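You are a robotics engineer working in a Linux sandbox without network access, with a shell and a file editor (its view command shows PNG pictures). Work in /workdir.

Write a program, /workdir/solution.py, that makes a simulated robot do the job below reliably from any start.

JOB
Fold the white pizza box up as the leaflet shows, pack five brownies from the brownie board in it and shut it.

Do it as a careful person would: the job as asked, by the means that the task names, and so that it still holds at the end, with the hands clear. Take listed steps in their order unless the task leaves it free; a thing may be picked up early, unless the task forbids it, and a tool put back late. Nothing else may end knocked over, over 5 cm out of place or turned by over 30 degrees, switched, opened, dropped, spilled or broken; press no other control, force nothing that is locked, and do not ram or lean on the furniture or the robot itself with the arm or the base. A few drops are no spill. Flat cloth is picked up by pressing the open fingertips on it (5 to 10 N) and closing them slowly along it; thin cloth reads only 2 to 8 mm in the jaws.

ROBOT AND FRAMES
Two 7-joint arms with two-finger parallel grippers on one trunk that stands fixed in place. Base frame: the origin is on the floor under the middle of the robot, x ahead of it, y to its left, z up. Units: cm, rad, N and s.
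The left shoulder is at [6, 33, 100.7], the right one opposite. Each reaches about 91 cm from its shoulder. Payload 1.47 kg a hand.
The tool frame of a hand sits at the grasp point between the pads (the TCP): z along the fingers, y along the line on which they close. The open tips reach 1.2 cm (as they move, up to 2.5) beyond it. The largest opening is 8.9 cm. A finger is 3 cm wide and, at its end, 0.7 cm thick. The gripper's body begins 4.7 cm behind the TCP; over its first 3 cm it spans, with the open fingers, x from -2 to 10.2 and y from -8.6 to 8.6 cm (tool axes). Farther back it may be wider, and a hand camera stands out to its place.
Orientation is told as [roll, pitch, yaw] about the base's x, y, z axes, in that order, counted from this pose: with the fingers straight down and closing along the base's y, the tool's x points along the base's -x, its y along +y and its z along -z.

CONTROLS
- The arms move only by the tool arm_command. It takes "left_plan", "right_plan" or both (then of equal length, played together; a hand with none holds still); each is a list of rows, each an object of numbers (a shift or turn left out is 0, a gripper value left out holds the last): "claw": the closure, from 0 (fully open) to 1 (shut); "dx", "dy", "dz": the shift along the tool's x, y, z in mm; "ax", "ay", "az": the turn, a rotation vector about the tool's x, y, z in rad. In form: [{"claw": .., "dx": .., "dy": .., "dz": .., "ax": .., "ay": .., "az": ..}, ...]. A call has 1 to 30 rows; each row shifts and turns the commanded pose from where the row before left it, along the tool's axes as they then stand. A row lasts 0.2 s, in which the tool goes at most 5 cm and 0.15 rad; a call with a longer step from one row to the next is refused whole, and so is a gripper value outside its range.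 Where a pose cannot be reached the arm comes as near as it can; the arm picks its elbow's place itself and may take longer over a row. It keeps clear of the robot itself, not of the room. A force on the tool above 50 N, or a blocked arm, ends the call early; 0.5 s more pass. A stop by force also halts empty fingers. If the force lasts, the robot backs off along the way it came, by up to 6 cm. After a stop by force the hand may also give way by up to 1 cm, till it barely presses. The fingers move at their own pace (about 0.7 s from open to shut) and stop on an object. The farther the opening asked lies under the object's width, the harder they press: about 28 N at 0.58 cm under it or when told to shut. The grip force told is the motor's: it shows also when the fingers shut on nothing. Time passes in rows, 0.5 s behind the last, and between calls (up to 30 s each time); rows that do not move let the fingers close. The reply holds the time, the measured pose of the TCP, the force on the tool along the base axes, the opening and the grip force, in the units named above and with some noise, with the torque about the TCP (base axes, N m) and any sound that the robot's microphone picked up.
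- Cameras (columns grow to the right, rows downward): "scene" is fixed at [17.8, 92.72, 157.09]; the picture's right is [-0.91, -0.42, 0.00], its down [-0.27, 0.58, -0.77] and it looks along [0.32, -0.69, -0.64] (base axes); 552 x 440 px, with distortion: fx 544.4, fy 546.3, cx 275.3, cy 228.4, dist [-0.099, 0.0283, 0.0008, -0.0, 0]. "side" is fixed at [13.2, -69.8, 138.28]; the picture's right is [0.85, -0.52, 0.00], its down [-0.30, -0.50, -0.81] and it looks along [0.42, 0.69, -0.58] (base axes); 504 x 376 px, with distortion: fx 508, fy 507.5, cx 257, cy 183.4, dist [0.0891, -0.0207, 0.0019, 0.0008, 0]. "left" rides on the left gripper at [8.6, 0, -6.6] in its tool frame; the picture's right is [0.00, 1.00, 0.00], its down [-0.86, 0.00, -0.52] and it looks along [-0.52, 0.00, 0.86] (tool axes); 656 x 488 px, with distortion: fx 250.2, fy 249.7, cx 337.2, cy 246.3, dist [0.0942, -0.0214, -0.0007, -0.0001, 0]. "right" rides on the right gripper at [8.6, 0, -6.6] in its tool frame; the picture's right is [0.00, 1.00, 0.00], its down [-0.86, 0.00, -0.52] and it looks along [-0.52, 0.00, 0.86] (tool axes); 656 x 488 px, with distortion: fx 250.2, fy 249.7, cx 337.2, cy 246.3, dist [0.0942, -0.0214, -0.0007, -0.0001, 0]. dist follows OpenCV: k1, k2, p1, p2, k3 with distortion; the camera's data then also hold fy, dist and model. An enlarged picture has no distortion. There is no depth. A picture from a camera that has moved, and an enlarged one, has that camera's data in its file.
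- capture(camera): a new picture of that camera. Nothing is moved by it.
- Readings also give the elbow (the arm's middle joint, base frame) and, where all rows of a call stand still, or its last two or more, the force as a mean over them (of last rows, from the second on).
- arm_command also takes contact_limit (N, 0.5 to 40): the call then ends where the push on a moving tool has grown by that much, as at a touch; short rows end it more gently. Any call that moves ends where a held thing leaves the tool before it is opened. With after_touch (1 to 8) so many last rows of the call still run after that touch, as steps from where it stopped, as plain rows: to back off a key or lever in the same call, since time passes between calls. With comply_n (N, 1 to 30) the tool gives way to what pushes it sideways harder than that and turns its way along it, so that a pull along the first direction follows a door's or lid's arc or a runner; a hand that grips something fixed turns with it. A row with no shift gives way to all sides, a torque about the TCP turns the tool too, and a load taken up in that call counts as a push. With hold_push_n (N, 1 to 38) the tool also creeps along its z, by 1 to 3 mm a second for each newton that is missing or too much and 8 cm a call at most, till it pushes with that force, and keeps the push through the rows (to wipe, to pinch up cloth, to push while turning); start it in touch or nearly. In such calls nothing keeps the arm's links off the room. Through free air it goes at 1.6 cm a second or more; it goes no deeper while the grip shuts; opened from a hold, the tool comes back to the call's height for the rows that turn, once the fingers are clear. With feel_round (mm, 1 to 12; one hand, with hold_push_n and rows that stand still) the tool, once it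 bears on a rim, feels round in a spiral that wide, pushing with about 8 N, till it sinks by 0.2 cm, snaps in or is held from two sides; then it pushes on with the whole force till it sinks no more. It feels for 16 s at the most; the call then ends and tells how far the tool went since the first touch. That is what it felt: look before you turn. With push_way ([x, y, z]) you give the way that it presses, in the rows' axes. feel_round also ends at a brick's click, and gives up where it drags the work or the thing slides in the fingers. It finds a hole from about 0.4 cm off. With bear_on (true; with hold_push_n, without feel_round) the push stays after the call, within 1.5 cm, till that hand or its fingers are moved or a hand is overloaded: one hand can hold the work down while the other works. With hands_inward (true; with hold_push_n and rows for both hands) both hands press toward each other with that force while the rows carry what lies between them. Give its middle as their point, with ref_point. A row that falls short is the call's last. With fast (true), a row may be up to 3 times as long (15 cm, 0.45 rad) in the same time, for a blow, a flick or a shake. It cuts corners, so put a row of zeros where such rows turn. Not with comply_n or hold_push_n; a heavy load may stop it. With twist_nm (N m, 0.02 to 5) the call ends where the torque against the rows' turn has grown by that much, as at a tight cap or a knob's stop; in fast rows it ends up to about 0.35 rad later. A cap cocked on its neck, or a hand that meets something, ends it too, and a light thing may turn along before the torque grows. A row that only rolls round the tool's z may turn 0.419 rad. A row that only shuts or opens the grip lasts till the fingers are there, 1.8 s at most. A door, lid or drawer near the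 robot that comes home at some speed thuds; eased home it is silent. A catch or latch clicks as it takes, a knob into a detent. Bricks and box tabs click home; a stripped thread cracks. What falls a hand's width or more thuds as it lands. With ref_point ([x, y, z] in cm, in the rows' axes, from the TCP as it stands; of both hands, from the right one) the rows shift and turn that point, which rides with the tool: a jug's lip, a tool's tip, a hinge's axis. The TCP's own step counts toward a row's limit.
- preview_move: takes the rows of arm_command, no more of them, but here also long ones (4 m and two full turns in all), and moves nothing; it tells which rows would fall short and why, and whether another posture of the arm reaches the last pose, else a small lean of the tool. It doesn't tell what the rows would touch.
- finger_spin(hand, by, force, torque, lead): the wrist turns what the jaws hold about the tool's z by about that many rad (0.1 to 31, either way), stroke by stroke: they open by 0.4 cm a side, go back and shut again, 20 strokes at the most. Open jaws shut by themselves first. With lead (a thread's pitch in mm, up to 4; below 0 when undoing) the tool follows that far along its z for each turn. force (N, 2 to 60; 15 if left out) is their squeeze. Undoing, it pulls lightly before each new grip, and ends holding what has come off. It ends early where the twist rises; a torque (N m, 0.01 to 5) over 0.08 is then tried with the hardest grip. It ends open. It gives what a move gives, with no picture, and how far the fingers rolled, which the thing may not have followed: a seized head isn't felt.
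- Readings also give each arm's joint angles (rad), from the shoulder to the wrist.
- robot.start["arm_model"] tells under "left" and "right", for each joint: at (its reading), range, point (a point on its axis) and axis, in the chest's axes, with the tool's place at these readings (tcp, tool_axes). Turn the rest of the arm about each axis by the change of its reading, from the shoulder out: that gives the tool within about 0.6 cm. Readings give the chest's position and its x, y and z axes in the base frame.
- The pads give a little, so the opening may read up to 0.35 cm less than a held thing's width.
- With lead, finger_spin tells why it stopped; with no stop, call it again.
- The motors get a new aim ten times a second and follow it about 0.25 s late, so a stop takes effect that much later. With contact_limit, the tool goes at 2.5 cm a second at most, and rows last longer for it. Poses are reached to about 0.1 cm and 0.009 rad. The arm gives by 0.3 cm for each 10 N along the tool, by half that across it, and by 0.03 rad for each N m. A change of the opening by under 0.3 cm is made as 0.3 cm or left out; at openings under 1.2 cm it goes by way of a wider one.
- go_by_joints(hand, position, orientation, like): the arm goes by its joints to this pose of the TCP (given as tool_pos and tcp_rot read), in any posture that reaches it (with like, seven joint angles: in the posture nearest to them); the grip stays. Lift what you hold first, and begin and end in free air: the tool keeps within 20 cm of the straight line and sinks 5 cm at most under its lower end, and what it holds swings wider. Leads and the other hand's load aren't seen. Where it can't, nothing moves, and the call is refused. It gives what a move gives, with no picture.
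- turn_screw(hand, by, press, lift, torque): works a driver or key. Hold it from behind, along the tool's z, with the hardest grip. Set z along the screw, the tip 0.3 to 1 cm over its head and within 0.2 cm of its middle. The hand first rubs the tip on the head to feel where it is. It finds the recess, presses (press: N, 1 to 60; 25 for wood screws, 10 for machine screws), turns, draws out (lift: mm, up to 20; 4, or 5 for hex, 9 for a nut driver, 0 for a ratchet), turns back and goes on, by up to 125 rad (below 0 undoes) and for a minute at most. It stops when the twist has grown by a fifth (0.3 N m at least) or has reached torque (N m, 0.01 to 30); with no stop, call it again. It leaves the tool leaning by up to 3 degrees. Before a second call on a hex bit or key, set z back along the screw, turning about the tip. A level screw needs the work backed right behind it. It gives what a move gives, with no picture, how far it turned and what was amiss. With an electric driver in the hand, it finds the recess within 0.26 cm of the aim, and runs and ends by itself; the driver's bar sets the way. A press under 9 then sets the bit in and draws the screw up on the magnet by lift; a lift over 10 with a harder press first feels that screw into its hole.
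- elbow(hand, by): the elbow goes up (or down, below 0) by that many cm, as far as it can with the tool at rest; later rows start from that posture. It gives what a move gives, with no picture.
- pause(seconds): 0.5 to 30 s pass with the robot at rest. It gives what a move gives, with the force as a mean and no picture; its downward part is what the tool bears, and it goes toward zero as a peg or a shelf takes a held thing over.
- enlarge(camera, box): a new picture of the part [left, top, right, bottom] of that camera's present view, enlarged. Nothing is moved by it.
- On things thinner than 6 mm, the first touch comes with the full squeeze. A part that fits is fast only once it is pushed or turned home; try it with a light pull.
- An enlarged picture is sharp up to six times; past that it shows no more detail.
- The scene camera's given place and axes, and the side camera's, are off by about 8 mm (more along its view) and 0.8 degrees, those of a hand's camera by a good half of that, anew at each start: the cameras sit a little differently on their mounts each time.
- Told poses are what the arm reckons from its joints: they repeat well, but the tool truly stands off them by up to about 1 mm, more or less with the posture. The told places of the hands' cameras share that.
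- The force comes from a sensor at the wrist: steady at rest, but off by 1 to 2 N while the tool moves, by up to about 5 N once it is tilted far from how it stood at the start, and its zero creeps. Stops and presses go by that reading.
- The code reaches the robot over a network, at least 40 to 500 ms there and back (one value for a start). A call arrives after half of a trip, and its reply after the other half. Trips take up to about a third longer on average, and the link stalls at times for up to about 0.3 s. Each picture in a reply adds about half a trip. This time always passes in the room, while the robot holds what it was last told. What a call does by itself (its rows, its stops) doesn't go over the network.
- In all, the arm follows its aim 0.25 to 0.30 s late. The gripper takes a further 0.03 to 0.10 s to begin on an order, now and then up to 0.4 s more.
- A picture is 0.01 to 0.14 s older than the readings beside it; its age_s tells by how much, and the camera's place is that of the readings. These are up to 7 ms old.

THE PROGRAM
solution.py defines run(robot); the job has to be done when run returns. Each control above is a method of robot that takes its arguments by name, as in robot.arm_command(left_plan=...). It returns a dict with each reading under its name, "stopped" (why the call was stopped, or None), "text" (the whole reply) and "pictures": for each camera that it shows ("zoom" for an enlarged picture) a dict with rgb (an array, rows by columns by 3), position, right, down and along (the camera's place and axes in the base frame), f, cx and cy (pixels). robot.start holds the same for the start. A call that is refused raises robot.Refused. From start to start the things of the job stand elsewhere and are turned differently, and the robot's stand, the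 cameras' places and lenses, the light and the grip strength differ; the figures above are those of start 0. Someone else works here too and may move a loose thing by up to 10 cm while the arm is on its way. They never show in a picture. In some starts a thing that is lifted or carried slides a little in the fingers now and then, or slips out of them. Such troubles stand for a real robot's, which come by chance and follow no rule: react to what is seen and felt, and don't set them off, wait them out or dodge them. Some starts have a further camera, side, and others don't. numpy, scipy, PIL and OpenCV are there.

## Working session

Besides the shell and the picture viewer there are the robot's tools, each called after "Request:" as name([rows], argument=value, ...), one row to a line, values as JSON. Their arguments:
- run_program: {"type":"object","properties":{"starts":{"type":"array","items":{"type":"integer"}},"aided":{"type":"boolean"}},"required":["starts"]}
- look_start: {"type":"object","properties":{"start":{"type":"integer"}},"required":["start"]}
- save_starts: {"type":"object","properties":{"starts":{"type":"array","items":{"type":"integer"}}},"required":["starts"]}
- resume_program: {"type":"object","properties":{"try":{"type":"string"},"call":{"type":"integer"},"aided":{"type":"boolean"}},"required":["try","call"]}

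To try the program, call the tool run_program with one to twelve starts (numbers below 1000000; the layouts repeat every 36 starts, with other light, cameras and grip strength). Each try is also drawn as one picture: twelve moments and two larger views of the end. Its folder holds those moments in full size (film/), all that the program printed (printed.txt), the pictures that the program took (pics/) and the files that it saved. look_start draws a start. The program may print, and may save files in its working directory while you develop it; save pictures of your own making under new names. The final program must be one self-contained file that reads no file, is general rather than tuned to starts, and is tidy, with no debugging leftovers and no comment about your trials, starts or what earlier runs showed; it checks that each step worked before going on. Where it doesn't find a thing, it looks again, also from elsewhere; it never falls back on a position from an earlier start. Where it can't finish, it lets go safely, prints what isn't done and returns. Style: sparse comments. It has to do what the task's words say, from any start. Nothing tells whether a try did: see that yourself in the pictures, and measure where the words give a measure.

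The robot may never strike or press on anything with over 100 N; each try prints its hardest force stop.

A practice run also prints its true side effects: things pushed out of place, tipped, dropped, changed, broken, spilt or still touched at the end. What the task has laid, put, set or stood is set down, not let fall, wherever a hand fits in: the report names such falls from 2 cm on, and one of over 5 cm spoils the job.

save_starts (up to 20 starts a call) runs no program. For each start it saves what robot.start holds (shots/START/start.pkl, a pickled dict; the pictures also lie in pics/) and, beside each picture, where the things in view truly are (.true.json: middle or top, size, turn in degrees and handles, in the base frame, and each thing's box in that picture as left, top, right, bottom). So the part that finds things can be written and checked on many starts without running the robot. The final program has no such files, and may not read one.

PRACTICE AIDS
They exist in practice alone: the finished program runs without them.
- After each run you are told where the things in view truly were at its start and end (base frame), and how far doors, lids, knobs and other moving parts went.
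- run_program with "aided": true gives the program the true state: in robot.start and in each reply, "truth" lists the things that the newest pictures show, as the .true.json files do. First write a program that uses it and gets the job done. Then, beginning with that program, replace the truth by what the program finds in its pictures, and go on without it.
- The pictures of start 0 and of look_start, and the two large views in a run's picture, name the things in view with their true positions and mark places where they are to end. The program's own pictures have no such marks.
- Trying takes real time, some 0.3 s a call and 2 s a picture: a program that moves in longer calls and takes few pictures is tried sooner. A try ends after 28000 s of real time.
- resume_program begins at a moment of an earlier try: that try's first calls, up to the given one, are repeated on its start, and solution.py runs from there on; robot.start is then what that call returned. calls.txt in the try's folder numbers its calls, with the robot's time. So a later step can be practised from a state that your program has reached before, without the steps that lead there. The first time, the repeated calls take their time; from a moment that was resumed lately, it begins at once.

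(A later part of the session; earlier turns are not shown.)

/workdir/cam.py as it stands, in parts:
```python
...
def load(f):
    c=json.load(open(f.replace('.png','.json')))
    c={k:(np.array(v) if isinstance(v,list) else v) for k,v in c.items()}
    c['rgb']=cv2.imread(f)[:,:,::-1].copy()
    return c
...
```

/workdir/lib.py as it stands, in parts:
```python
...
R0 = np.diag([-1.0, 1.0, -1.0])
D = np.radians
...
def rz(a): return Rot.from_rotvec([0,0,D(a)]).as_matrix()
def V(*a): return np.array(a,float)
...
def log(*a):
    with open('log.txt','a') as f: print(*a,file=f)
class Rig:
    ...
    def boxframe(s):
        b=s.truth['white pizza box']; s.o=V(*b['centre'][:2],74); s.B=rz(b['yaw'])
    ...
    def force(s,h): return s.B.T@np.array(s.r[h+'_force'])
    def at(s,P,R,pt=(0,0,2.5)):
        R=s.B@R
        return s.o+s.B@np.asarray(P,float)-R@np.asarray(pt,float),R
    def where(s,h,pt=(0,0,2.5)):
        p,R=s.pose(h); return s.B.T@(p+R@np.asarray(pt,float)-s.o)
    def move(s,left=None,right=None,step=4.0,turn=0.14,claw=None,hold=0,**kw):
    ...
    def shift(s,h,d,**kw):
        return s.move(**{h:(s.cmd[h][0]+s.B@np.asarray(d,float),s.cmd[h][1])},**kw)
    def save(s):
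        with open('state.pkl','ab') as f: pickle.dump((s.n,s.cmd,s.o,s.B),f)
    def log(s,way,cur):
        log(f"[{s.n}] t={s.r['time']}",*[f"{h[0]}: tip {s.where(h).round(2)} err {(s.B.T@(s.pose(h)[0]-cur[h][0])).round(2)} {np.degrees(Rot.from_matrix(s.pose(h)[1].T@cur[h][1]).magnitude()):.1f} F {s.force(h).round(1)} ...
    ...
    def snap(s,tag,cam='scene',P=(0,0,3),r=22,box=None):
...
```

```bash
cd /workdir && ls pics runs/003_start0 runs/003_start0/pics; cat runs/018_start24/log.txt; cat shots/24/*/000_left.true.json 2>/dev/null | head -c 3000; ls shots/24 shots/24/*
```

```text
pics:

runs/003_start0:
calls.txt
film
film.png
pics
printed.txt
solution.py

runs/003_start0/pics:
000_left.json
000_left.png
000_right.json
000_right.png
000_scene.json
000_scene.png
000_side.json
000_side.png
002_left.json
002_left.png
003_zoom.json
003_zoom.png
004_zoom.json
004_zoom.png
005_zoom.json
005_zoom.png
006_zoom.json
006_zoom.png
007_zoom.json
007_zoom.png
008_zoom.json
008_zoom.png
[1] t=5.5 l: tip [-15.02   6.05  13.92] err [-0.02  0.06 -0.08] 0.3 F [ 0.2  0.2 -0.1] w 0.0 r: tip [-0.03 -4.97  9.99] err [-0.04  0.04 -0.01] 0.3 F [-0.5 -0.9  0. ] w 0.0 
[2] t=7.1 r: tip [-0.07 -5.    0.98] err [-0.08  0.   -0.02] 0.3 F [-0.3 -1.   0. ] w 0.0 
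[3] t=8.4 r: tip [ 0.04 -4.96  0.33] err [0.02 0.04 0.72] 0.4 F [-3.7 -3.5 12.9] w 0.0 
[4] t=9.4 r: tip [ 0.03 -4.95  0.3 ] err [0.38 0.14 1.46] 0.9 F [-3.6 -6.5 24.8] w 0.0 
[5] t=10.5 r: tip [ 0.03 -4.96  0.3 ] err [0.74 0.37 1.7 ] 1.5 F [ 3.5 -1.1 24.1] w 0.0 
[6] t=12.4 l: tip [-16.82   4.03   0.7 ] err [-0.09  0.03 -0.05] 0.1 F [0.  0.1 0.1] w 0.0 
[7] t=13.6 l: tip [-16.49   4.02  -0.05] err [-0.06  0.03  0.  ] 0.2 F [ 0.  -0.5  0.9] w 0.0 
[8] t=14.9 l: tip [-15.66   4.03  -0.05] err [-0.17  0.03 -0.03] 0.2 F [-3.4  0.4  1.6] w 0.0 
[9] t=15.9 l: tip [-15.66   4.05  -0.04] err [-0.58  0.04 -0.02] 0.7 F [-10.3   0.    5.9] w 0.0 
[10] t=16.8 l: tip [-15.65   4.04  -0.04] err [-0.66  0.03 -0.02] 0.7 F [-12.9   1.7   9.9] w 0.0 
edge [-14.1    4.03  -0.06] 0.865 [-12.9   1.6   9.8]
[11] t=18.1 l: tip [-15.5    4.16   0.46] err [-0.56  0.15 -0.43] 0.9 F [-7.6 -1.  -1.3] w 0.0 
arc 12 r,ang 4.81 3.4 Fr,Ft 7.1 -2.9
[12] t=19.3 l: tip [-14.71   4.08   1.76] err [-0.07  0.08 -0.06] 0.3 F [ 0.  -0.5  0. ] w 0.0 
arc 25 r,ang 4.32 21.8 Fr,Ft -0.0 -0.1
[13] t=20.8 l: tip [-13.81   4.02   3.04] err [ 0.01  0.03 -0.02] 0.2 F [-0.3  0.   0. ] w 0.0 
arc 45 r,ang 4.25 42.9 Fr,Ft 0.1 -0.3
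[14] t=22.4 l: tip [-16.96   4.02   2.28] err [-0.03  0.02 -0.14] 0.1 F [ 0.2 -0.2  0.1] w 0.0 
[15] SNAP near1 {} [([52.3, 10.0, 74.1], -1.0, 0)]
[16] t=24.2 l: tip [-16.55   3.99   0.43] err [-0.01  0.   -0.07] 0.3 F [0.6 0.1 0.2] w 0.0 
[17] t=26.7 l: tip [-12.39   3.98   3.56] err [-0.07 -0.01 -0.08] 0.3 F [0.  0.  0.1] w 0.0 
sweep 70.0 Fr,Ft 0.1 -0.6
[18] t=28.7 l: tip [-7.57  4.    2.46] err [-0.06  0.01 -0.12] 0.3 F [ 0.4 -0.1  0.3] w 0.0 
sweep 140.0 Fr,Ft -0.1 -0.2
[19] SNAP held {} [([52.3, 10.0, 74.1], 0.0, 0)]
[21] t=36.0 l: tip [-14.74   3.97   9.11] err [-0.13 -0.02 -0.13] 0.3 F [ 0.3 -0.3  0.1] w 0.0 
[22] SNAP near2 {} [([52.3, 10.0, 74.1], 0.0, 0)]
[23] t=39.4 l: tip [-0.05 14.01 13.88] err [-0.05  0.02 -0.12] 0.2 F [ 0.2 -0.1 -0.1] w 0.0 
[24] t=42.5 l: tip [14.95  5.94 11.92] err [-0.06 -0.05 -0.08] 0.3 F [ 0.2 -0.2  0.2] w 0.0 
[25] t=43.4 r: tip [-0.12 -4.98  0.28] err [0.41 0.35 1.93] 1.2 F [-5.1 -6.1 32.5] w 0.0 
[26] t=45.2 l: tip [16.65  3.97  0.66] err [-0.09 -0.03 -0.09] 0.3 F [ 0.  -0.1 -0.2] w 0.0 
[27] t=46.5 l: tip [16.43  4.   -0.04] err [-0.01  0.    0.01] 0.3 F [ 0.7 -0.1  2.1] w 0.0 
[28] t=47.7 l: tip [15.77  4.02  0.06] err [0.25 0.03 0.08] 0.9 F [ 7.9 -0.8 -0.1] w 0.0 
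[29] t=48.6 l: tip [15.71  4.09  0.13] err [0.38 0.1  0.15] 1.2 F [10.  -0.1  0.1] w 0.0 
[30] t=49.5 l: tip [15.69  4.12  0.13] err [0.47 0.13 0.15] 1.2 F [10.   0.2 -0.1] w 0.0 
edge [14.14  4.12  0.1 ] 0.7549999999999999 [10.   0.3  0.1]
[31] t=50.7 l: tip [15.5   4.28  0.91] err [ 0.44  0.28 -0.  ] 1.2 F [10.7  0.6 -2.2] w 0.0 
arc 12 r,ang 4.86 8.6 Fr,Ft 10.1 -4.2
[32] t=52.1 l: tip [14.71  4.04  1.74] err [-0.03  0.04 -0.12] 0.3 F [0.2 0.3 0.2] w 0.0 
arc 25 r,ang 4.31 21.5 Fr,Ft 0.4 0.3
[33] t=54.4 l: tip [13.92  3.95  3.  ] err [ 0.01 -0.05 -0.14] 0.3 F [ 0.2 -0.2 -0.2] w 0.0 
arc 45 r,ang 4.3 41.4 Fr,Ft 0.1 -0.1
[34] t=56.1 l: tip [17.    4.07  2.26] err [ 0.06  0.07 -0.16] 0.3 F [0.  0.1 0.2] w 0.0 
[35] SNAP far1 {'right side': 2.8} [([52.1, 10.1, 74.1], 0.0, 0)]
[36] t=58.0 l: tip [16.33  4.07  0.35] err [-0.22  0.07 -0.15] 0.2 F [ 0.2 -0.3  1.1] w 0.0 
[37] t=60.6 l: tip [12.31  4.06  3.46] err [ 0.    0.06 -0.19] 0.1 F [-0.6  0.3 -0.2] w 0.0 
sweep 70.0 Fr,Ft -1.5 0.3
[38] t=62.6 l: tip [7.58 3.98 2.39] err [ 0.08 -0.02 -0.2 ] 0.1 F [-0.3  0.1  0.1] w 0.0 
sweep 140.0 Fr,Ft -0.3 1.1
[39] SNAP held {'right side': 2.8} [([52.2, 10.1, 74.1], 0.0, 0)]
[41] t=70.0 l: tip [14.69  4.    9.05] err [ 0.08  0.   -0.2 ] 0.1 F [-0.1  0.   0.3] w 0.0 
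[42] SNAP far2 {'right side': 2.8} [([52.2, 10.1, 74.1], 0.0, 0)]
{"time_s": 0.0, "things": [{"name": "white pizza box", "centre": [52.1, 10.0, 74.1], "size": [18.3, 19.3, 0.3], "yaw": 0.0, "tilt": 0, "foot_top_z": [74.0, 74.3], "box": [250, 155, 422, 283]}, {"name": "brownie", "centre": [64.8, -31.1, 75.9], "size": [4.0, 4.0, 1.8], "yaw": 97.0, "tilt": 0, "foot_top_z": [75.0, 76.8], "box": [20, 296, 78, 328]}, {"name": "white pizza box inside", "top": [52.1, 10.1, 74.3], "size": [15.6, 15.6], "yaw": 0.0}, {"name": "brownie", "centre": [63.6, -23.8, 75.9], "size": [4.0, 4.0, 1.8], "yaw": 105.0, "tilt": 0, "foot_top_z": [75.0, 76.8], "box": [72, 288, 128, 322]}, {"name": "brownie", "centre": [56.5, -32.5, 75.9], "size": [4.0, 4.0, 1.8], "yaw": 96.0, "tilt": 0, "foot_top_z": [75.0, 76.8], "box": [-5, 247, 32, 281]}, {"name": "brownie", "centre": [47.5, -30.3, 75.9], "size": [4.0, 4.0, 1.8], "yaw": 100.0, "tilt": 0, "foot_top_z": [75.0, 76.8], "box": [-5, 197, 3, 210]}, {"name": "brownie", "centre": [55.2, -25.2, 75.9], "size": [4.0, 4.0, 1.8], "yaw": 102.0, "tilt": 0, "foot_top_z": [75.0, 76.8], "box": [21, 237, 87, 274]}, {"name": "white pizza box left side", "centre": [40.4, 9.9, 74.1], "moves": "turns", "axis": [0.0, 1.0, 0.0], "pivot": [43.0, 9.9, 74.1], "now": 0.0, "shut_open": [90.0, 0.0], "box": [243, 102, 429, 156]}, {"name": "white pizza box left back ear", "centre": [40.4, 22.1, 74.1], "handles": [[41.4, 24.3, 74.1]], "moves": "turns", "axis": [1.0, 0.0, 0.0], "pivot": [40.3, 19.3, 74.1], "now": 0.0, "shut_open": [90.0, 0.0], "box": [419, 102, 484, 153]}, {"name": "white pizza box left front ear", "centre": [40.5, -2.3, 74.1], "handles": [[41.5, -4.6, 74.1]], "moves": "turns", "axis": [-1.0, 0.0, 0.0], "pivot": [40.4, 0.6, 74.1], "now": -0.0, "shut_open": [90.0,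 0.0], "box": [185, 103, 253, 154]}, {"name": "white pizza box back wall", "centre": [52.1, 22.2, 74.1], "moves": "turns", "axis": [1.0, 0.0, 0.0], "pivot": [52.1, 19.6, 74.1], "now": -0.0, "shut_open": [90.0, 0.0], "box": [400, 154, 469, 283]}, {"name": "white pizza box front wall", "centre": [52.2, -2.3, 74.1], "moves": "turns", "axis": [-1.0, 0.0, 0.0], "pivot": [52.2, 0.3, 74.1], "now": -0.0, "shut_open": [90.0, 0.0], "box": [202, 154, 273, 285]}, {"name": "white pizza box wall top", "centre": [52.2, -5.1, 74.1], "moves": "turns", "axis": [-1.0, 0.0, 0.0], "pivot": [52.2, -4.8, 74.1], "now": -0.0, "shut_open": [90.0, 0.0], "box": [198, 158, 238, 282]}, {"name": "white pizza box right side", "centre": [63.8, 10.0, 74.1], "moves": "turns", "axis": [0.0, -1.0, 0.0], "pivot": [61.3, 10.0, 74.1], "now": 0.0, "shut_open": [90.0, 0.0], "box": [275, 282, 399, 307]}, {"name": "white pizza box inner wall", "centre": [52.2, -8.0, 74.1], "handles": [[52.2, -9.7, 74.1]], "moves": "turns", "axis": [-1.0, 0.0, 0.0], "pivot": [52.2, -5.5, 74.1], "now": 0.0, "shut_open": [90.0, 0.0], "box": [152, 156, 234, 283]}, {"name": "white pizza box right back ear", "centre": [63.8, 22.2, 74.1], "handles": [[63.4, 24.4, 74.1]], "moves": "turns", "axis": [1.0, 0.0, 0.0],shots/24/start.pkl

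shots/24:
pics
start.pkl

shots/24/pics:
000_left.json
000_left.png
000_left.true.json
000_right.json
000_right.png
000_right.true.json
000_scene.json
000_scene.png
000_scene.true.json
000_side.json
000_side.png
000_side.true.json
```

View /workdir/runs/003_start0/pics/003_zoom.png

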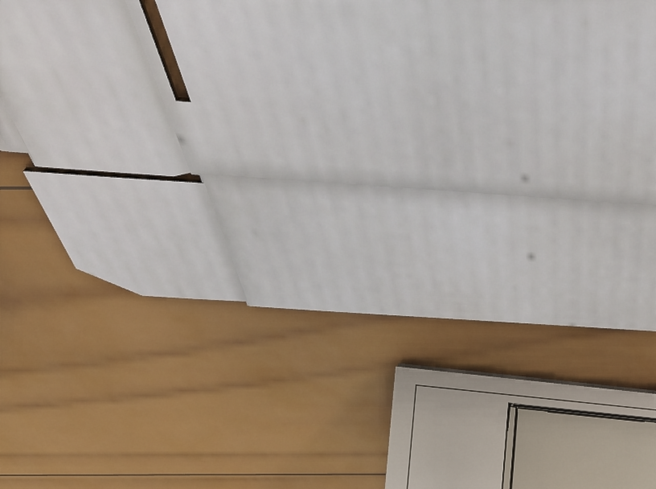

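```bash
cd /workdir && python3 -c "
import json
t=json.load(open('shots/24/pics/000_left.true.json'))
for x in t['things']: print({k:v for k,v in x.items() if k!='box'})
"
```

```text
{'name': 'white pizza box', 'centre': [52.1, 10.0, 74.1], 'size': [18.3, 19.3, 0.3], 'yaw': 0.0, 'tilt': 0, 'foot_top_z': [74.0, 74.3]}
{'name': 'brownie', 'centre': [64.8, -31.1, 75.9], 'size': [4.0, 4.0, 1.8], 'yaw': 97.0, 'tilt': 0, 'foot_top_z': [75.0, 76.8]}
{'name': 'white pizza box inside', 'top': [52.1, 10.1, 74.3], 'size': [15.6, 15.6], 'yaw': 0.0}
{'name': 'brownie', 'centre': [63.6, -23.8, 75.9], 'size': [4.0, 4.0, 1.8], 'yaw': 105.0, 'tilt': 0, 'foot_top_z': [75.0, 76.8]}
{'name': 'brownie', 'centre': [56.5, -32.5, 75.9], 'size': [4.0, 4.0, 1.8], 'yaw': 96.0, 'tilt': 0, 'foot_top_z': [75.0, 76.8]}
{'name': 'brownie', 'centre': [47.5, -30.3, 75.9], 'size': [4.0, 4.0, 1.8], 'yaw': 100.0, 'tilt': 0, 'foot_top_z': [75.0, 76.8]}
{'name': 'brownie', 'centre': [55.2, -25.2, 75.9], 'size': [4.0, 4.0, 1.8], 'yaw': 102.0, 'tilt': 0, 'foot_top_z': [75.0, 76.8]}
{'name': 'white pizza box left side', 'centre': [40.4, 9.9, 74.1], 'moves': 'turns', 'axis': [0.0, 1.0, 0.0], 'pivot': [43.0, 9.9, 74.1], 'now': 0.0, 'shut_open': [90.0, 0.0]}
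{'name': 'white pizza box left back ear', 'centre': [40.4, 22.1, 74.1], 'handles': [[41.4, 24.3, 74.1]], 'moves': 'turns', 'axis': [1.0, 0.0, 0.0], 'pivot': [40.3, 19.3, 74.1], 'now': 0.0, 'shut_open': [90.0, 0.0]}
{'name': 'white pizza box left front ear', 'centre': [40.5, -2.3, 74.1], 'handles': [[41.5, -4.6, 74.1]], 'moves': 'turns', 'axis': [-1.0, 0.0, 0.0], 'pivot': [40.4, 0.6, 74.1], 'now': -0.0, 'shut_open': [90.0, 0.0]}
{'name': 'white pizza box back wall', 'centre': [52.1, 22.2, 74.1], 'moves': 'turns', 'axis': [1.0, 0.0, 0.0], 'pivot': [52.1, 19.6, 74.1], 'now': -0.0, 'shut_open': [90.0, 0.0]}
{'name': 'white pizza box front wall', 'centre': [52.2, -2.3, 74.1], 'moves': 'turns', 'axis': [-1.0, 0.0, 0.0], 'pivot': [52.2, 0.3, 74.1], 'now': -0.0, 'shut_open': [90.0, 0.0]}
{'name': 'white pizza box wall top', 'centre': [52.2, -5.1, 74.1], 'moves': 'turns', 'axis': [-1.0, 0.0, 0.0], 'pivot': [52.2, -4.8, 74.1], 'now': -0.0, 'shut_open': [90.0, 0.0]}
{'name': 'white pizza box right side', 'centre': [63.8, 10.0, 74.1], 'moves': 'turns', 'axis': [0.0, -1.0, 0.0], 'pivot': [61.3, 10.0, 74.1], 'now': 0.0, 'shut_open': [90.0, 0.0]}
{'name': 'white pizza box inner wall', 'centre': [52.2, -8.0, 74.1], 'handles': [[52.2, -9.7, 74.1]], 'moves': 'turns', 'axis': [-1.0, 0.0, 0.0], 'pivot': [52.2, -5.5, 74.1], 'now': 0.0, 'shut_open': [90.0, 0.0]}
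{'name': 'white pizza box right back ear', 'centre': [63.8, 22.2, 74.1], 'handles': [[63.4, 24.4, 74.1]], 'moves': 'turns', 'axis': [1.0, 0.0, 0.0], 'pivot': [63.9, 19.3, 74.1], 'now': 0.0, 'shut_open': [90.0, 0.0]}
```

```bash
cd /workdir && python3 -c "
from PIL import Image
ims=[Image.open(f'runs/003_start0/pics/00{i}_zoom.png') for i in range(4,9)]+[Image.open('runs/003_start0/pics/002_left.png')]
W=Image.new('RGB',(1980,1000))
for i,m in enumerate(ims): W.paste(m,((i%3)*660,(i//3)*500))
W.save('v/a.png')
"
```

```text
(no output)
```

View /workdir/v/a.png

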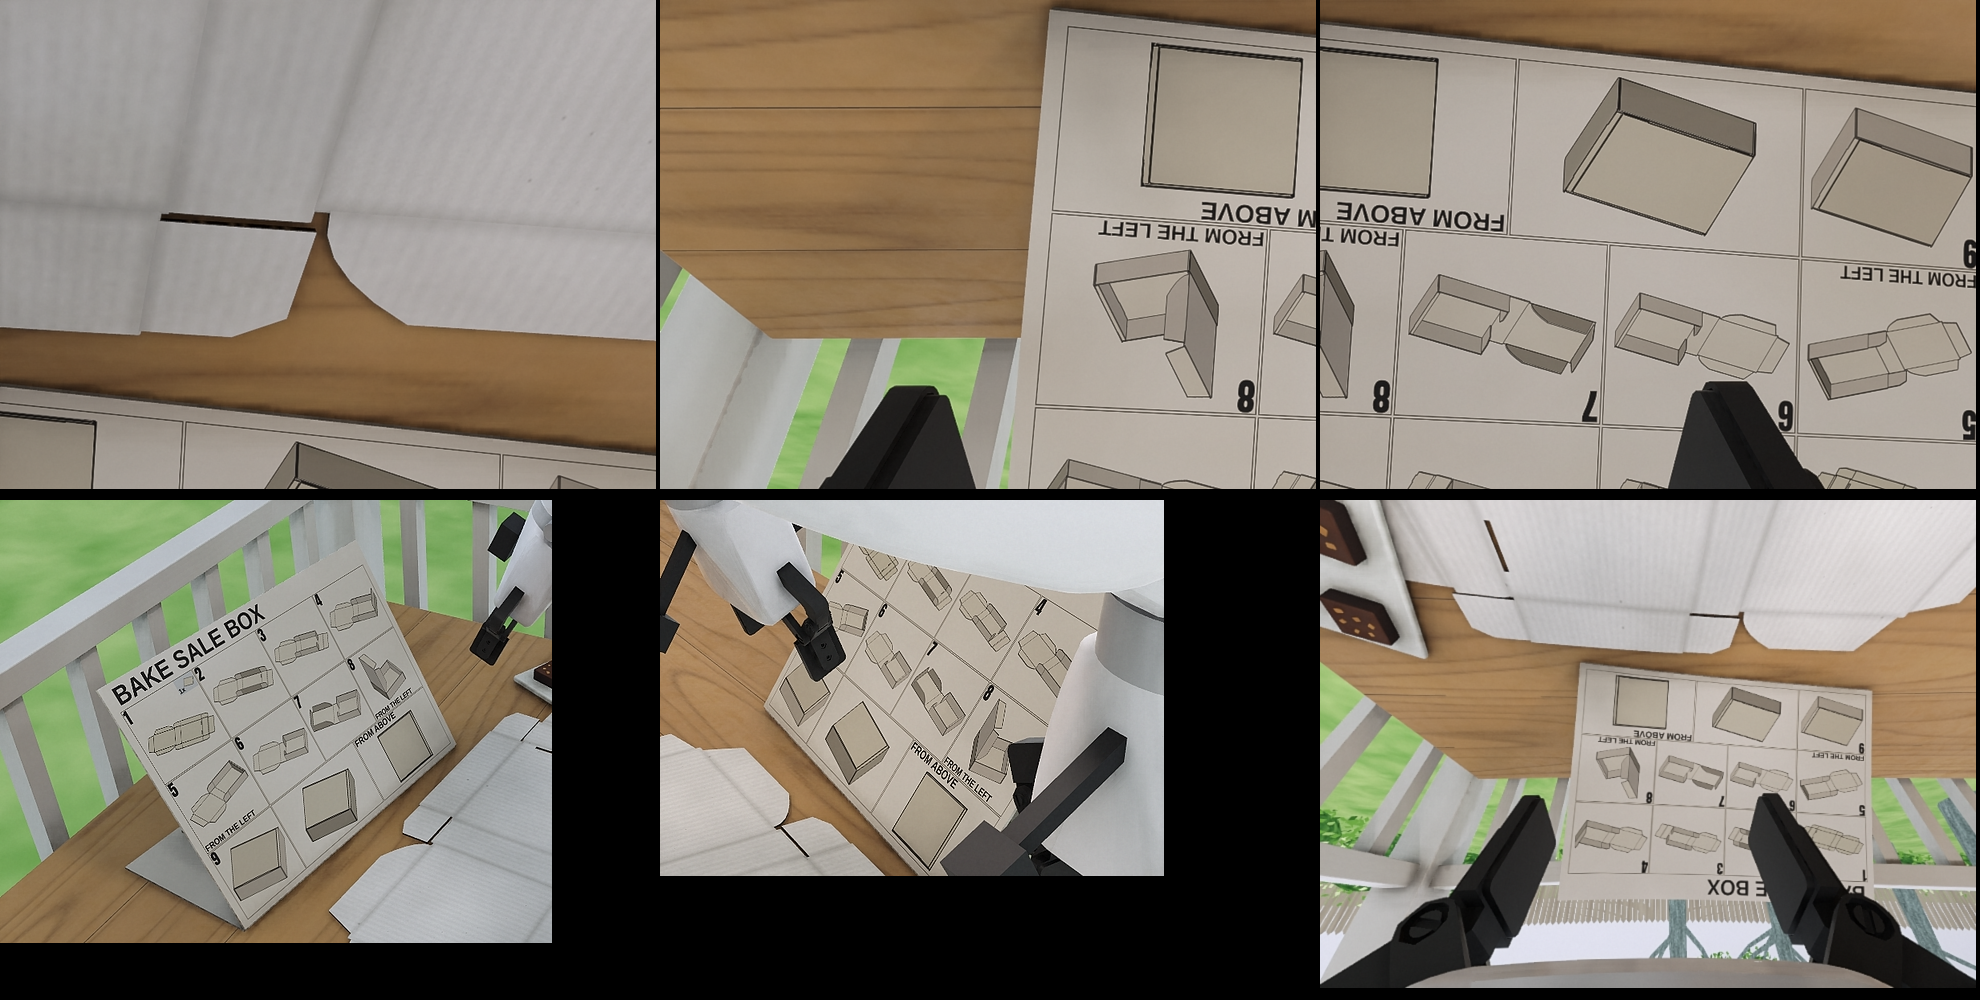

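```bash
cd /workdir && python3 -c "
import pickle,numpy as np
s=pickle.load(open('shots/24/start.pkl','rb'))
print(s.keys()); print(s['arm_model'])
s=pickle.load(open('shots/3/start.pkl','rb'))
print(s['arm_model']['left']); print(s['chest position'])
"; ls runs/*/data.pkl; cat L; cat show.py
```

```text
dict_keys(['stopped', 'text', 'time', 'left_tool_pos', 'left_tcp_rot', 'left_force', 'left_moment', 'left_width', 'left_grip_force', 'left_joint angles', 'left_elbow', 'right_tool_pos', 'right_tcp_rot', 'right_force', 'right_moment', 'right_width', 'right_grip_force', 'right_joint angles', 'right_elbow', 'chest position', 'chest axes', 'pictures', 'arm_model'])
{'left': {'at': [0.50876, -0.06388, 0.01745, 2.07886, 0.00105, 1.12591, -2.61538], 'range': [[-3.05433, 3.05433], [-2.02458, 2.05949], [-3.05433, 3.05433], [-0.05236, 3.15905], [-3.05433, 3.05433], [-1.65806, 3.10669], [-3.05433, 3.05433]], 'point': [[6.0, 33.0, 0.0], [6.0, 33.0, 0.0], [4.37, 33.91, 29.24], [8.9, 31.28, 29.58], [38.52, 14.08, 21.85], [38.52, 14.08, 21.85], [45.1, 10.27, 12.16]], 'axis': [[0.0, 0.0, -1.0], [0.487, 0.8734, 0.0], [0.0557, -0.0311, -0.998], [0.5022, 0.8647, 0.0011], [-0.781, 0.4531, 0.4298], [0.5019, 0.8649, 0.0002], [-0.0007, 0.0001, 1.0]], 'slides': [False, False, False, False, False, False, False], 'tcp': [45.12, 10.26, -2.82], 'tool_axes': [[-1.0, -0.0004, -0.0007], [-0.0004, 1.0, -0.0001], [0.0007, -0.0001, -1.0]]}, 'right': {'at': [-1.33221, -0.32498, 0.96848, 2.03715, 0.27541, 1.30306, 2.67891], 'range': [[-3.05433, 3.05433], [-2.02458, 2.05949], [-3.05433, 3.05433], [-0.05236, 3.15905], [-3.05433, 3.05433], [-1.65806, 3.10669], [-3.05433, 3.05433]], 'point': [[6.0, -33.0, 0.0], [6.0, -33.0, 0.0], [3.79, -23.91, 27.77], [8.66, -25.62, 28.72], [40.91, -39.39, 26.85], [40.91, -39.39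, 26.85], [47.7, -42.8, 17.15]], 'axis': [[0.0, 0.0, 1.0], [0.9717, 0.2363, 0.0], [-0.0755, 0.3103, 0.9476], [0.3659, 0.8927, -0.2632], [0.8625, -0.4315, -0.2644], [0.4472, 0.8944, -0.0009], [-0.0003, -0.0009, -1.0]], 'slides': [False, False, False, False, False, False, False], 'tcp': [47.7, -42.81, 2.17], 'tool_axes': [[-1.0, 0.0009, 0.0003], [0.0009, 1.0, -0.0009], [-0.0003, -0.0009, -1.0]]}}
{'at': [0.4112, 0.07871, 0.22969, 1.86366, -0.02025, 1.20218, -2.49547], 'range': [[-3.05433, 3.05433], [-2.02458, 2.05949], [-3.05433, 3.05433], [-0.05236, 3.15905], [-3.05433, 3.05433], [-1.65806, 3.10669], [-3.05433, 3.05433]], 'point': [[6.0, 33.0, 0.0], [6.0, 33.0, 0.0], [8.11, 32.08, 29.21], [12.31, 28.95, 28.81], [40.11, 8.12, 23.67], [40.11, 8.12, 23.67], [46.17, 3.55, 13.96]], 'axis': [[0.0, 0.0, -1.0], [0.3997, 0.9167, 0.0], [-0.0721, 0.0314, -0.9969], [0.5973, 0.8018, -0.0179], [-0.744, 0.5622, 0.3611], [0.6032, 0.7976, 0.0011], [0.0001, -0.0014, 1.0]], 'slides': [False, False, False, False, False, False, False], 'tcp': [46.17, 3.57, -1.02], 'tool_axes': [[-1.0, 0.0014, 0.0001], [0.0014, 1.0, 0.0014], [-0.0001, 0.0014, -1.0]]}
[-0.0, -0.0, 100.69]
runs/018_start24/data.pkl
#!/bin/bash
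d=$(ls -dt /workdir/runs/* | head -1); f=$(find $d -name log.txt); cat $f
import sys,glob,cv2,numpy as np,os
d=sorted(glob.glob('runs/*'),key=os.path.getmtime)[-1] if len(sys.argv)<2 or sys.argv[1]=='-' else glob.glob('runs/'+sys.argv[1]+'*')[0]
fs=sorted(glob.glob(d+'/**/snap_*.png',recursive=True))
if len(sys.argv)>2: fs=[fs[int(i)] for i in sys.argv[2].split(',')] if ':' not in sys.argv[2] else eval('fs['+sys.argv[2]+']')
W=int(sys.argv[3]) if len(sys.argv)>3 else 400; H=int(W*.78); nc=min(len(fs),1600//W)
ims=[]
for f in fs:
    im=cv2.resize(cv2.imread(f),(W,H),interpolation=cv2.INTER_AREA); cv2.putText(im,os.path.basename(f)[5:-4],(3,14),0,0.5,(0,0,255),1); ims.append(im)
while len(ims)%nc: ims.append(ims[0]*0)
cv2.imwrite('v/a.png',np.vstack([np.hstack(ims[i:i+nc]) for i in range(0,len(ims),nc)]))
print(d,len(fs))
```

```bash
cd /workdir && cat > fitk.py <<'E'
import pickle,numpy as np,glob,sys
from scipy.spatial.transform import Rotation as Rot
from scipy.optimize import nnls
np.set_printoptions(suppress=True,precision=3,linewidth=200)
S=pickle.load(open('shots/24/start.pkl','rb'))
def fk(m,q):
    R=np.eye(3);t=np.zeros(3);A=[];P=[]
    for a,p,q0,qq in zip(m['axis'],m['point'],m['at'],q):
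        a=R@np.array(a);a/=np.linalg.norm(a);p=R@np.array(p)+t;A.append(a);P.append(p)
        Q=Rot.from_rotvec(a*(qq-q0)).as_matrix();R=Q@R;t=Q@(t-p)+p
    tcp=R@np.array(m['tcp'])+t
    J=np.vstack([np.cross(A,(tcp-np.array(P))/100).T,np.array(A).T])
    return tcp+S['chest position'],J
rows=[]
for f in glob.glob('runs/*start24*/data.pkl'):
    with open(f,'rb') as fh:
        while True:
            try: rows.append(pickle.load(fh))
            except EOFError: break
X=[];Y=[];I=[]
for h,c,p,q,F,M,hold,st in rows:
    if st or np.linalg.norm(F)<5: continue
    tcp,J=fk(S['arm_model'][h],q)
    tau=J.T@np.r_[F,M]
    e=np.r_[(p[0]-c[0]),Rot.from_matrix(p[1]@c[1].T).as_rotvec()*20]
    w=np.r_[[100]*3,[20]*3]
    X.append(J*tau*w[:,None]);Y.append(e);I.append((h,F,M,tcp-p[0]))
c,_=nnls(np.vstack(X),np.hstack(Y));print('compliance rad/Nm',c*1000)
for x,y,i in list(zip(X,Y,I))[-25:]: print(i[0][0],np.array(i[1]),y,y-x@c,i[3])
E
python3 fitk.py
```

```text
compliance rad/Nm [ 1.28   2.256  1.577  0.     2.778  4.545 53.279]
r [-3.7 -3.5 12.9] [ 0.02   0.04   0.725  0.028 -0.1   -0.072] [-0.154 -0.203  0.158 -0.057  0.121 -0.079] [ 0.082 -0.043 -0.021]
r [-3.6 -6.5 24.8] [ 0.382  0.144  1.462  0.188 -0.24  -0.071] [-0.132 -0.226  0.296  0.011  0.287 -0.063] [ 0.035 -0.002 -0.061]
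r [ 3.5 -1.1 24.1] [ 0.739  0.374  1.699  0.307 -0.421 -0.109] [ 0.024 -0.128  0.257  0.017  0.324 -0.114] [ 0.042  0.034 -0.012]
l [-10.3   0.    5.9] [-0.58   0.04  -0.02   0.04   0.24  -0.072] [-0.273  0.105  0.078 -0.045  0.077  0.02 ] [ 0.003  0.016 -0.036]
l [-12.9   1.7   9.9] [-0.655  0.03  -0.02   0.04   0.24  -0.072] [-0.335  0.066  0.048 -0.066  0.065 -0.005] [ 0.004  0.035 -0.022]
l [-7.6 -1.  -1.3] [-0.557  0.15  -0.43   0.04   0.32  -0.032] [-0.168  0.178 -0.192 -0.06   0.077  0.068] [-0.013 -0.02  -0.035]
r [-5.1 -6.1 32.5] [ 0.414  0.349  1.933  0.308 -0.28  -0.03 ] [-0.169 -0.293  0.364  0.035  0.284  0.146] [ 0.037 -0.022 -0.069]
l [ 7.9 -0.8 -0.1] [ 0.25  0.03  0.08 -0.06 -0.32  0.04] [-0.119 -0.042 -0.277 -0.01  -0.052  0.006] [-0.004 -0.016 -0.056]
l [10.  -0.1  0.1] [ 0.385  0.1    0.15  -0.08  -0.42   0.039] [-0.11  -0.088 -0.316 -0.034 -0.074 -0.012] [ 0.088  0.133 -0.065]
l [10.   0.2 -0.1] [ 0.465  0.13   0.15  -0.08  -0.42   0.039] [-0.034 -0.085 -0.301 -0.038 -0.077 -0.021] [ 0.063  0.142 -0.079]
l [10.7  0.6 -2.2] [ 0.439  0.28  -0.003 -0.039 -0.42   0.06 ] [-0.011 -0.033 -0.266 -0.028 -0.13  -0.015] [ 0.063 -0.005  0.021]
```

```bash
cd /workdir && cat > ops.py <<'E'
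UP=V(0,0,1)
def lean(toward,deg):
    t=np.asarray(toward,float); return Rot.from_rotvec(np.cross(UP,t/np.linalg.norm(t))*D(deg)).as_matrix()
def hold(g,h,P,R,n=30,side=(0,0)):
    P=V(*P,0)
    g.move(**{h:g.at(P+1.0*UP,R)},hold=2); g.F0=g.force(h)
    g.move(**{h:g.at(P+(.35-n/25)*UP,R)},step=.5)
    steer(g,h,n,side)
def steer(g,h,n,side):
    F=g.force(h)-g.F0; e=V(-side[0],-side[1],n)-F
    if np.abs(e).max()>1.5: g.shift(h,-e/22,step=.5)
def edge_lift(g,h,H,o,L,yaw,top=40,push=13,rows=3):
    H=V(*H,.15); o=V(*o,0); R=rz(yaw)@R0
    pt=V(-1.45*np.sign(R[:,0]@o),0,2.5)
    A=lambda P: g.at(P,R,pt)
    g.move(**{h:[A(H+o*(L+.9)+UP*7),A(H+o*(L+.9)+UP*.6)]},hold=2); F0=g.force(h)
    g.move(**{h:A(H+o*(L+.6)-UP*.35)},step=.5); z0=g.where(h,pt)[2]
    d=.5; dz=-.25
    for i in range(4):
        g.move(**{h:A(H+o*(L-d)+UP*dz)},step=.5)
        F=g.force(h)-F0; w=g.where(h,pt); f=F@o
        log('  edge',w.round(2),round(z0,2),round(d,2),round(dz,2),F.round(1))
        if f>push-1.5 and (w[2]<z0+.03 or F[2]>3) and F[2]<7: break
        d+=(push-f)/20; dz+=-(w[2]-z0)-.05 if w[2]>=z0+.03 and F[2]<=3 else (F[2]-3)/25
    u=lambda a: o*np.cos(D(a))+UP*np.sin(D(a))
    n=lambda a: -o*np.sin(D(a))+UP*np.cos(D(a))
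    r=(w-H)@o
    def C(a): return A(H+u(a)*r-n(a)*.15-(r-L+d)*o*(1-a/100)+UP*(dz+.25))
    g.move(**{h:[C(top*(k+1)/rows) for k in range(rows)]},step=5); F=g.force(h)-F0; a=top; w=g.where(h,pt)-H
    log('  arc',a,'r,ang',np.hypot(w@o,w[2]).round(2),np.degrees(np.arctan2(w[2],w@o)).round(1),'Fr,Ft',(F@u(a)).round(1),(F@n(a)).round(1))
    g.move(**{h:[A(H+u(top)*(L+1.5))]},step=2)
def sweep(g,h,H,o,L,yaw,a0,a1,lam=15,s=.9,wait=4):
    H=V(*H,.15); o=V(*o,0); R=lean(o,lam)@rz(yaw)@R0
    pt=V(-1.55*np.sign(R[:,0]@o),0,2.5)
    A=lambda P: g.at(P,R,pt)
    u=lambda a: o*np.cos(D(a))+UP*np.sin(D(a))
    n=lambda a: -o*np.sin(D(a))+UP*np.cos(D(a))
    def C(a):
        P=H+u(a)*L-n(a)*.15-s*u(max(a,90-lam)); P[2]=max(P[2],3.1*np.sin(D(lam))+.1); return P
    g.move(**{h:A(C(a0)+o*1.2)},hold=2); F0=g.force(h)
    for grp in (np.linspace(a0,70,8),np.linspace(80,a1,7)):
        g.move(**{h:[A(C(a)) for a in grp]},step=1); F=g.force(h)-F0; a=grp[-1]
        log('sweep',a,'Fr,Ft',(F@u(a)).round(1),(F@n(a)).round(1))
    g.snap('held',cam=h)
    g.r=g.robot.pause(seconds=wait); g.n+=1
    g.move(**{h:[A(C(a)) for a in np.linspace(a1,60,6)]+[A(C(60)+o*1.0),A(C(60)+o*1.5+UP*6)]})
E
cat > e.py <<'E'
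def run(robot):
    np.set_printoptions(suppress=True,linewidth=200)
    g=Rig(robot); g.boxframe()
    RH=lean((0,-1,0),30)@rz(180)@R0
    g.move(right=g.at((4,-1,10),RH),left=g.at((-15,2,14),rz(180)@R0),claw={'left':1,'right':1})
    hold(g,'right',(4,-1),RH,30,(-5,0))
    edge_lift(g,'left',(-9.15,1),(-1,0),5.13,180)
    g.snap('near1',cam='left'); g.boxframe()
    g.move(left=[g.at((-15,14,14),rz(180)@R0),g.at((0,22,14),rz(90)@R0)],right=[g.at((4,-1,4),RH),g.at((-4,-1,4),RH)]); g.move(left=g.at((15,2,12),R0))
    hold(g,'right',(-4,-1),RH,30,(5,0))
    edge_lift(g,'left',(9.15,1),(1,0),5.13,0)
    g.snap('far1',cam='left')
E
cat > B <<'E'
#!/bin/bash
cd /workdir; cat lib.py ops.py ${1:-e.py} > solution.py; python3 -m py_compile solution.py && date
E
chmod +x B; ./B
```

```text
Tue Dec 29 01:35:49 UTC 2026
```

Request:
run_program(starts=[24], aided=true)

```text
start 24: the program ran to its end; ended at 40 s after 26 calls; force stops 0; side effects: sale box is still touched; picture: runs/019_start24/film.png
truly, at the start (base frame, cm): white pizza box middle [52.1, 10.0, 74.1], turned 0.0 degrees; brownie middle [64.8, -31.1, 75.9], turned 97.0 degrees; white pizza box inside top [52.1, 10.1, 74.3], turned 0.0 degrees; brownie middle [63.6, -23.8, 75.9], turned 105.0 degrees; brownie middle [56.5, -32.5, 75.9], turned 96.0 degrees; brownie middle [47.5, -30.3, 75.9], turned 100.0 degrees; brownie middle [55.2, -25.2, 75.9], turned 102.0 degrees; white pizza box left side middle [40.4, 9.9, 74.1], turned to 0.0 degrees (shut 90.0, open 0.0); white pizza box left back ear middle [40.4, 22.1, 74.1], turned to 0.0 degrees (shut 90.0, open 0.0); white pizza box left front ear middle [40.5, -2.3, 74.1], turned to -0.0 degrees (shut 90.0, open 0.0); white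 pizza box back wall middle [52.1, 22.2, 74.1], turned to -0.0 degrees (shut 90.0, open 0.0); white pizza box front wall middle [52.2, -2.3, 74.1], turned to -0.0 degrees (shut 90.0, open 0.0); white pizza box wall top middle [52.2, -5.1, 74.1], turned to -0.0 degrees (shut 90.0, open 0.0); white pizza box right side middle [63.8, 10.0, 74.1], turned to 0.0 degrees (shut 90.0, open 0.0); white pizza box inner wall middle [52.2, -8.0, 74.1], turned to 0.0 degrees (shut 90.0, open 0.0); white pizza box right back ear middle [63.8, 22.2, 74.1], turned to 0.0 degrees (shut 90.0, open 0.0)
truly, at the end (base frame, cm): white pizza box middle [52.1, 10.2, 74.1], turned 0.0 degrees; brownie middle [64.8, -31.1, 75.9], turned 97.0 degrees; white pizza box inside top [52.1, 10.4, 74.3], turned 0.0 degrees; brownie middle [63.6, -23.8, 75.9], turned 105.0 degrees; brownie middle [56.5, -32.5, 75.9], turned 96.0 degrees; brownie middle [47.5, -30.3, 75.9], turned 100.0 degrees; brownie middle [55.2, -25.2, 75.9], turned 102.0 degrees; white pizza box right side middle [63.8, 10.3, 74.5], turned to 7.1 degrees (shut 90.0, open 0.0); white pizza box left side middle [40.4, 10.1, 74.2], turned to 0.0 degrees (shut 90.0, open 0.0); white pizza box front wall middle [52.2, -2.0, 74.2], turned to 0.0 degrees (shut 90.0, open 0.0); white pizza box left front ear middle [40.5, -2.1, 74.2], turned to 0.0 degrees (shut 90.0, open 0.0); white pizza box right back ear middle [63.8, 22.4, 74.5], turned to 0.0 degrees (shut 90.0, open 0.0); white pizza box wall top middle [52.2, -4.9, 74.2], turned to -0.0 degrees (shut 90.0, open 0.0); white pizza box back wall middle [52.1, 22.4, 74.1], turned to 0.0 degrees (shut 90.0, open 0.0); white pizza box right front ear middle [63.9, -2.0, 74.5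], turned to 0.0 degrees (shut 90.0, open 0.0); box leaflet middle [85.2, 11.5, 87.3], turned -95.0 degrees
truly, parts that move: white pizza box left side turns from 90 (shut) to 0 (open) degrees: 0 at the start, 0 to 0 on the way, 0 at the end; white pizza box left back ear turns from 90 (shut) to 0 (open) degrees: 0 at the start, 0 to 0 on the way, 0 at the end; white pizza box left front ear turns from 90 (shut) to 0 (open) degrees: -0 at the start, -0 to -0 on the way, 0 at the end; white pizza box back wall turns from 90 (shut) to 0 (open) degrees: -0 at the start, -0 to -0 on the way, 0 at the end; white pizza box front wall turns from 90 (shut) to 0 (open) degrees: -0 at the start, -0 to -0 on the way, 0 at the end; white pizza box wall top turns from 90 (shut) to 0 (open) degrees: -0 at the start, -0 to -0 on the way, -0 at the end; white pizza box right side turns from 90 (shut) to 0 (open) degrees: 0 at the start, 0 to 7.1 on the way, 7.1 at the end; white pizza box inner wall turns from 90 (shut) to 0 (open) degrees: 0 at the start, 0 to 0 on the way, -0 at the end
```

```bash
cd /workdir; ./L
```

```text
[1] t=6.3 l: tip [-14.94   2.08  13.97] err [ 0.06  0.08 -0.03] 0.1 F [0.  0.1 0. ] w 0.0 r: tip [ 4.03 -1.04 10.02] err [ 0.03 -0.04  0.01] 0.1 F [-0.2 -1.2  0.1] w 0.0 
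[2] t=8.0 r: tip [ 4.05 -1.05  0.99] err [ 0.05 -0.05 -0.02] 0.1 F [-0.3 -1.   0. ] w 0.0 
[3] t=9.4 r: tip [ 4.16 -0.88  0.33] err [0.15 0.1  1.16] 0.7 F [-4.  -5.6 17.1] w 0.0 
[4] t=10.5 r: tip [ 4.16 -0.87  0.32] err [0.53 0.29 1.73] 1.5 F [ 0.4 -1.5 21.1] w 0.0 
[5] t=12.3 l: tip [-16.72   1.     0.7 ] err [-0.09  0.   -0.05] 0.1 F [0.  0.1 0.2] w 0.0 
[6] t=13.4 l: tip [-16.37   1.02  -0.08] err [-0.04  0.02  0.12] 0.1 F [-3.2  1.7  6.2] w 0.0 
[7] t=14.7 l: tip [-15.58   1.    -0.05] err [-0.34  0.    0.05] 0.3 F [-8.2 -0.1  6.5] w 0.0 
  edge [-14.13   0.99  -0.05] -0.08 0.5 -0.25 [-8.2 -0.2  6.3]
[8] t=15.5 l: tip [-15.58   1.01  -0.04] err [-0.57  0.   -0.07] 0.7 F [-11.4  -0.3   6.2] w 0.0 
  edge [-14.14   1.    -0.05] -0.08 0.74 -0.12 [-11.4  -0.4   6. ]
[9] t=16.4 l: tip [-15.57   1.01  -0.04] err [-0.63  0.   -0.19] 0.8 F [-11.7  -0.5   4.6] w 0.0 
  edge [-14.12   1.    -0.06] -0.08 0.82 0.0 [-11.7  -0.6   4.4]
[10] t=17.6 l: tip [-14.14   1.04   3.48] err [-0.03  0.04 -0.  ] 0.1 F [ 0.2 -0.3  0.1] w 0.0 
  arc 40 r,ang 4.86 43.2 Fr,Ft -0.2 0.1
[11] t=18.5 l: tip [-15.66   1.07   4.35] err [ 0.02  0.08 -0.06] 0.2 F [0.1 0.1 0.2] w 0.0 
[12] SNAP near1 {} [([52.3, 10.1, 74.1], 0.0, 0)]
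[13] t=23.6 l: tip [ 0.02 22.07 13.96] err [ 0.02  0.07 -0.04] 0.1 F [-0.1 -0.1  0. ] w 0.0 r: tip [-4.08 -0.96  3.89] err [-0.08  0.04 -0.11] 0.1 F [-0.1 -0.7 -0.1] w 0.0 
[14] t=26.8 l: tip [15.06  2.13 11.88] err [ 0.06  0.13 -0.12] 0.1 F [ 0.1  0.  -0.1] w 0.0 
[15] t=28.1 r: tip [-4.06 -0.98  0.96] err [-0.06  0.02 -0.04] 0.1 F [ 0.1 -0.7 -0.2] w 0.0 
[16] t=29.5 r: tip [-3.96 -0.82  0.31] err [0.03 0.16 1.14] 0.6 F [-4.8 -6.9 19.7] w 0.0 
[17] t=30.6 r: tip [-3.96 -0.81  0.3 ] err [0.03 0.43 1.58] 1.1 F [-5.9 -5.7 25.8] w 0.0 
[18] t=32.5 l: tip [16.7   1.08  0.68] err [ 0.07  0.08 -0.07] 0.2 F [-0.2 -0.1  0. ] w 0.0 
[19] t=33.5 l: tip [16.42  1.03 -0.05] err [0.09 0.03 0.15] 0.2 F [-0.9  0.3  3.3] w 0.0 
[20] t=34.8 l: tip [15.64  1.05 -0.02] err [0.38 0.06 0.08] 0.6 F [ 7.5 -0.9  0.6] w 0.0 
  edge [14.19  1.05 -0.03] -0.05 0.5 -0.25 [ 7.7 -0.8  0.6]
[21] t=35.6 l: tip [15.61  1.11  0.04] err [0.61 0.12 0.24] 1.0 F [10.7 -1.5  0.3] w 0.0 
  edge [14.16  1.1   0.02] -0.05 0.76 -0.35 [10.9 -1.4  0.3]
[22] t=36.6 l: tip [15.58  1.17  0.03] err [0.67 0.18 0.34] 1.2 F [12.9 -1.3  0.4] w 0.0 
  edge [14.13  1.17  0.  ] -0.05 0.87 -0.46 [13.1 -1.2  0.4]
[23] t=37.5 l: tip [15.59  1.19 -0.01] err [0.67 0.2  0.4 ] 1.1 F [11.8 -0.3  1.5] w 0.0 
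  edge [14.14  1.19 -0.04] -0.05 0.87 -0.56 [12.  -0.2  1.5]
[24] t=38.7 l: tip [14.12  1.03  2.88] err [ 0.03  0.03 -0.05] 0.2 F [0.  0.  0.5] w 0.0 
  arc 40 r,ang 4.45 37.8 Fr,Ft 0.5 0.3
[25] t=39.9 l: tip [15.67  1.1   4.27] err [-0.01  0.1  -0.14] 0.2 F [ 0.1 -0.1 -0.2] w 0.0 
[26] SNAP far1 {'right side': 7.1} [([52.1, 10.2, 74.1], 0.0, 0)]
```

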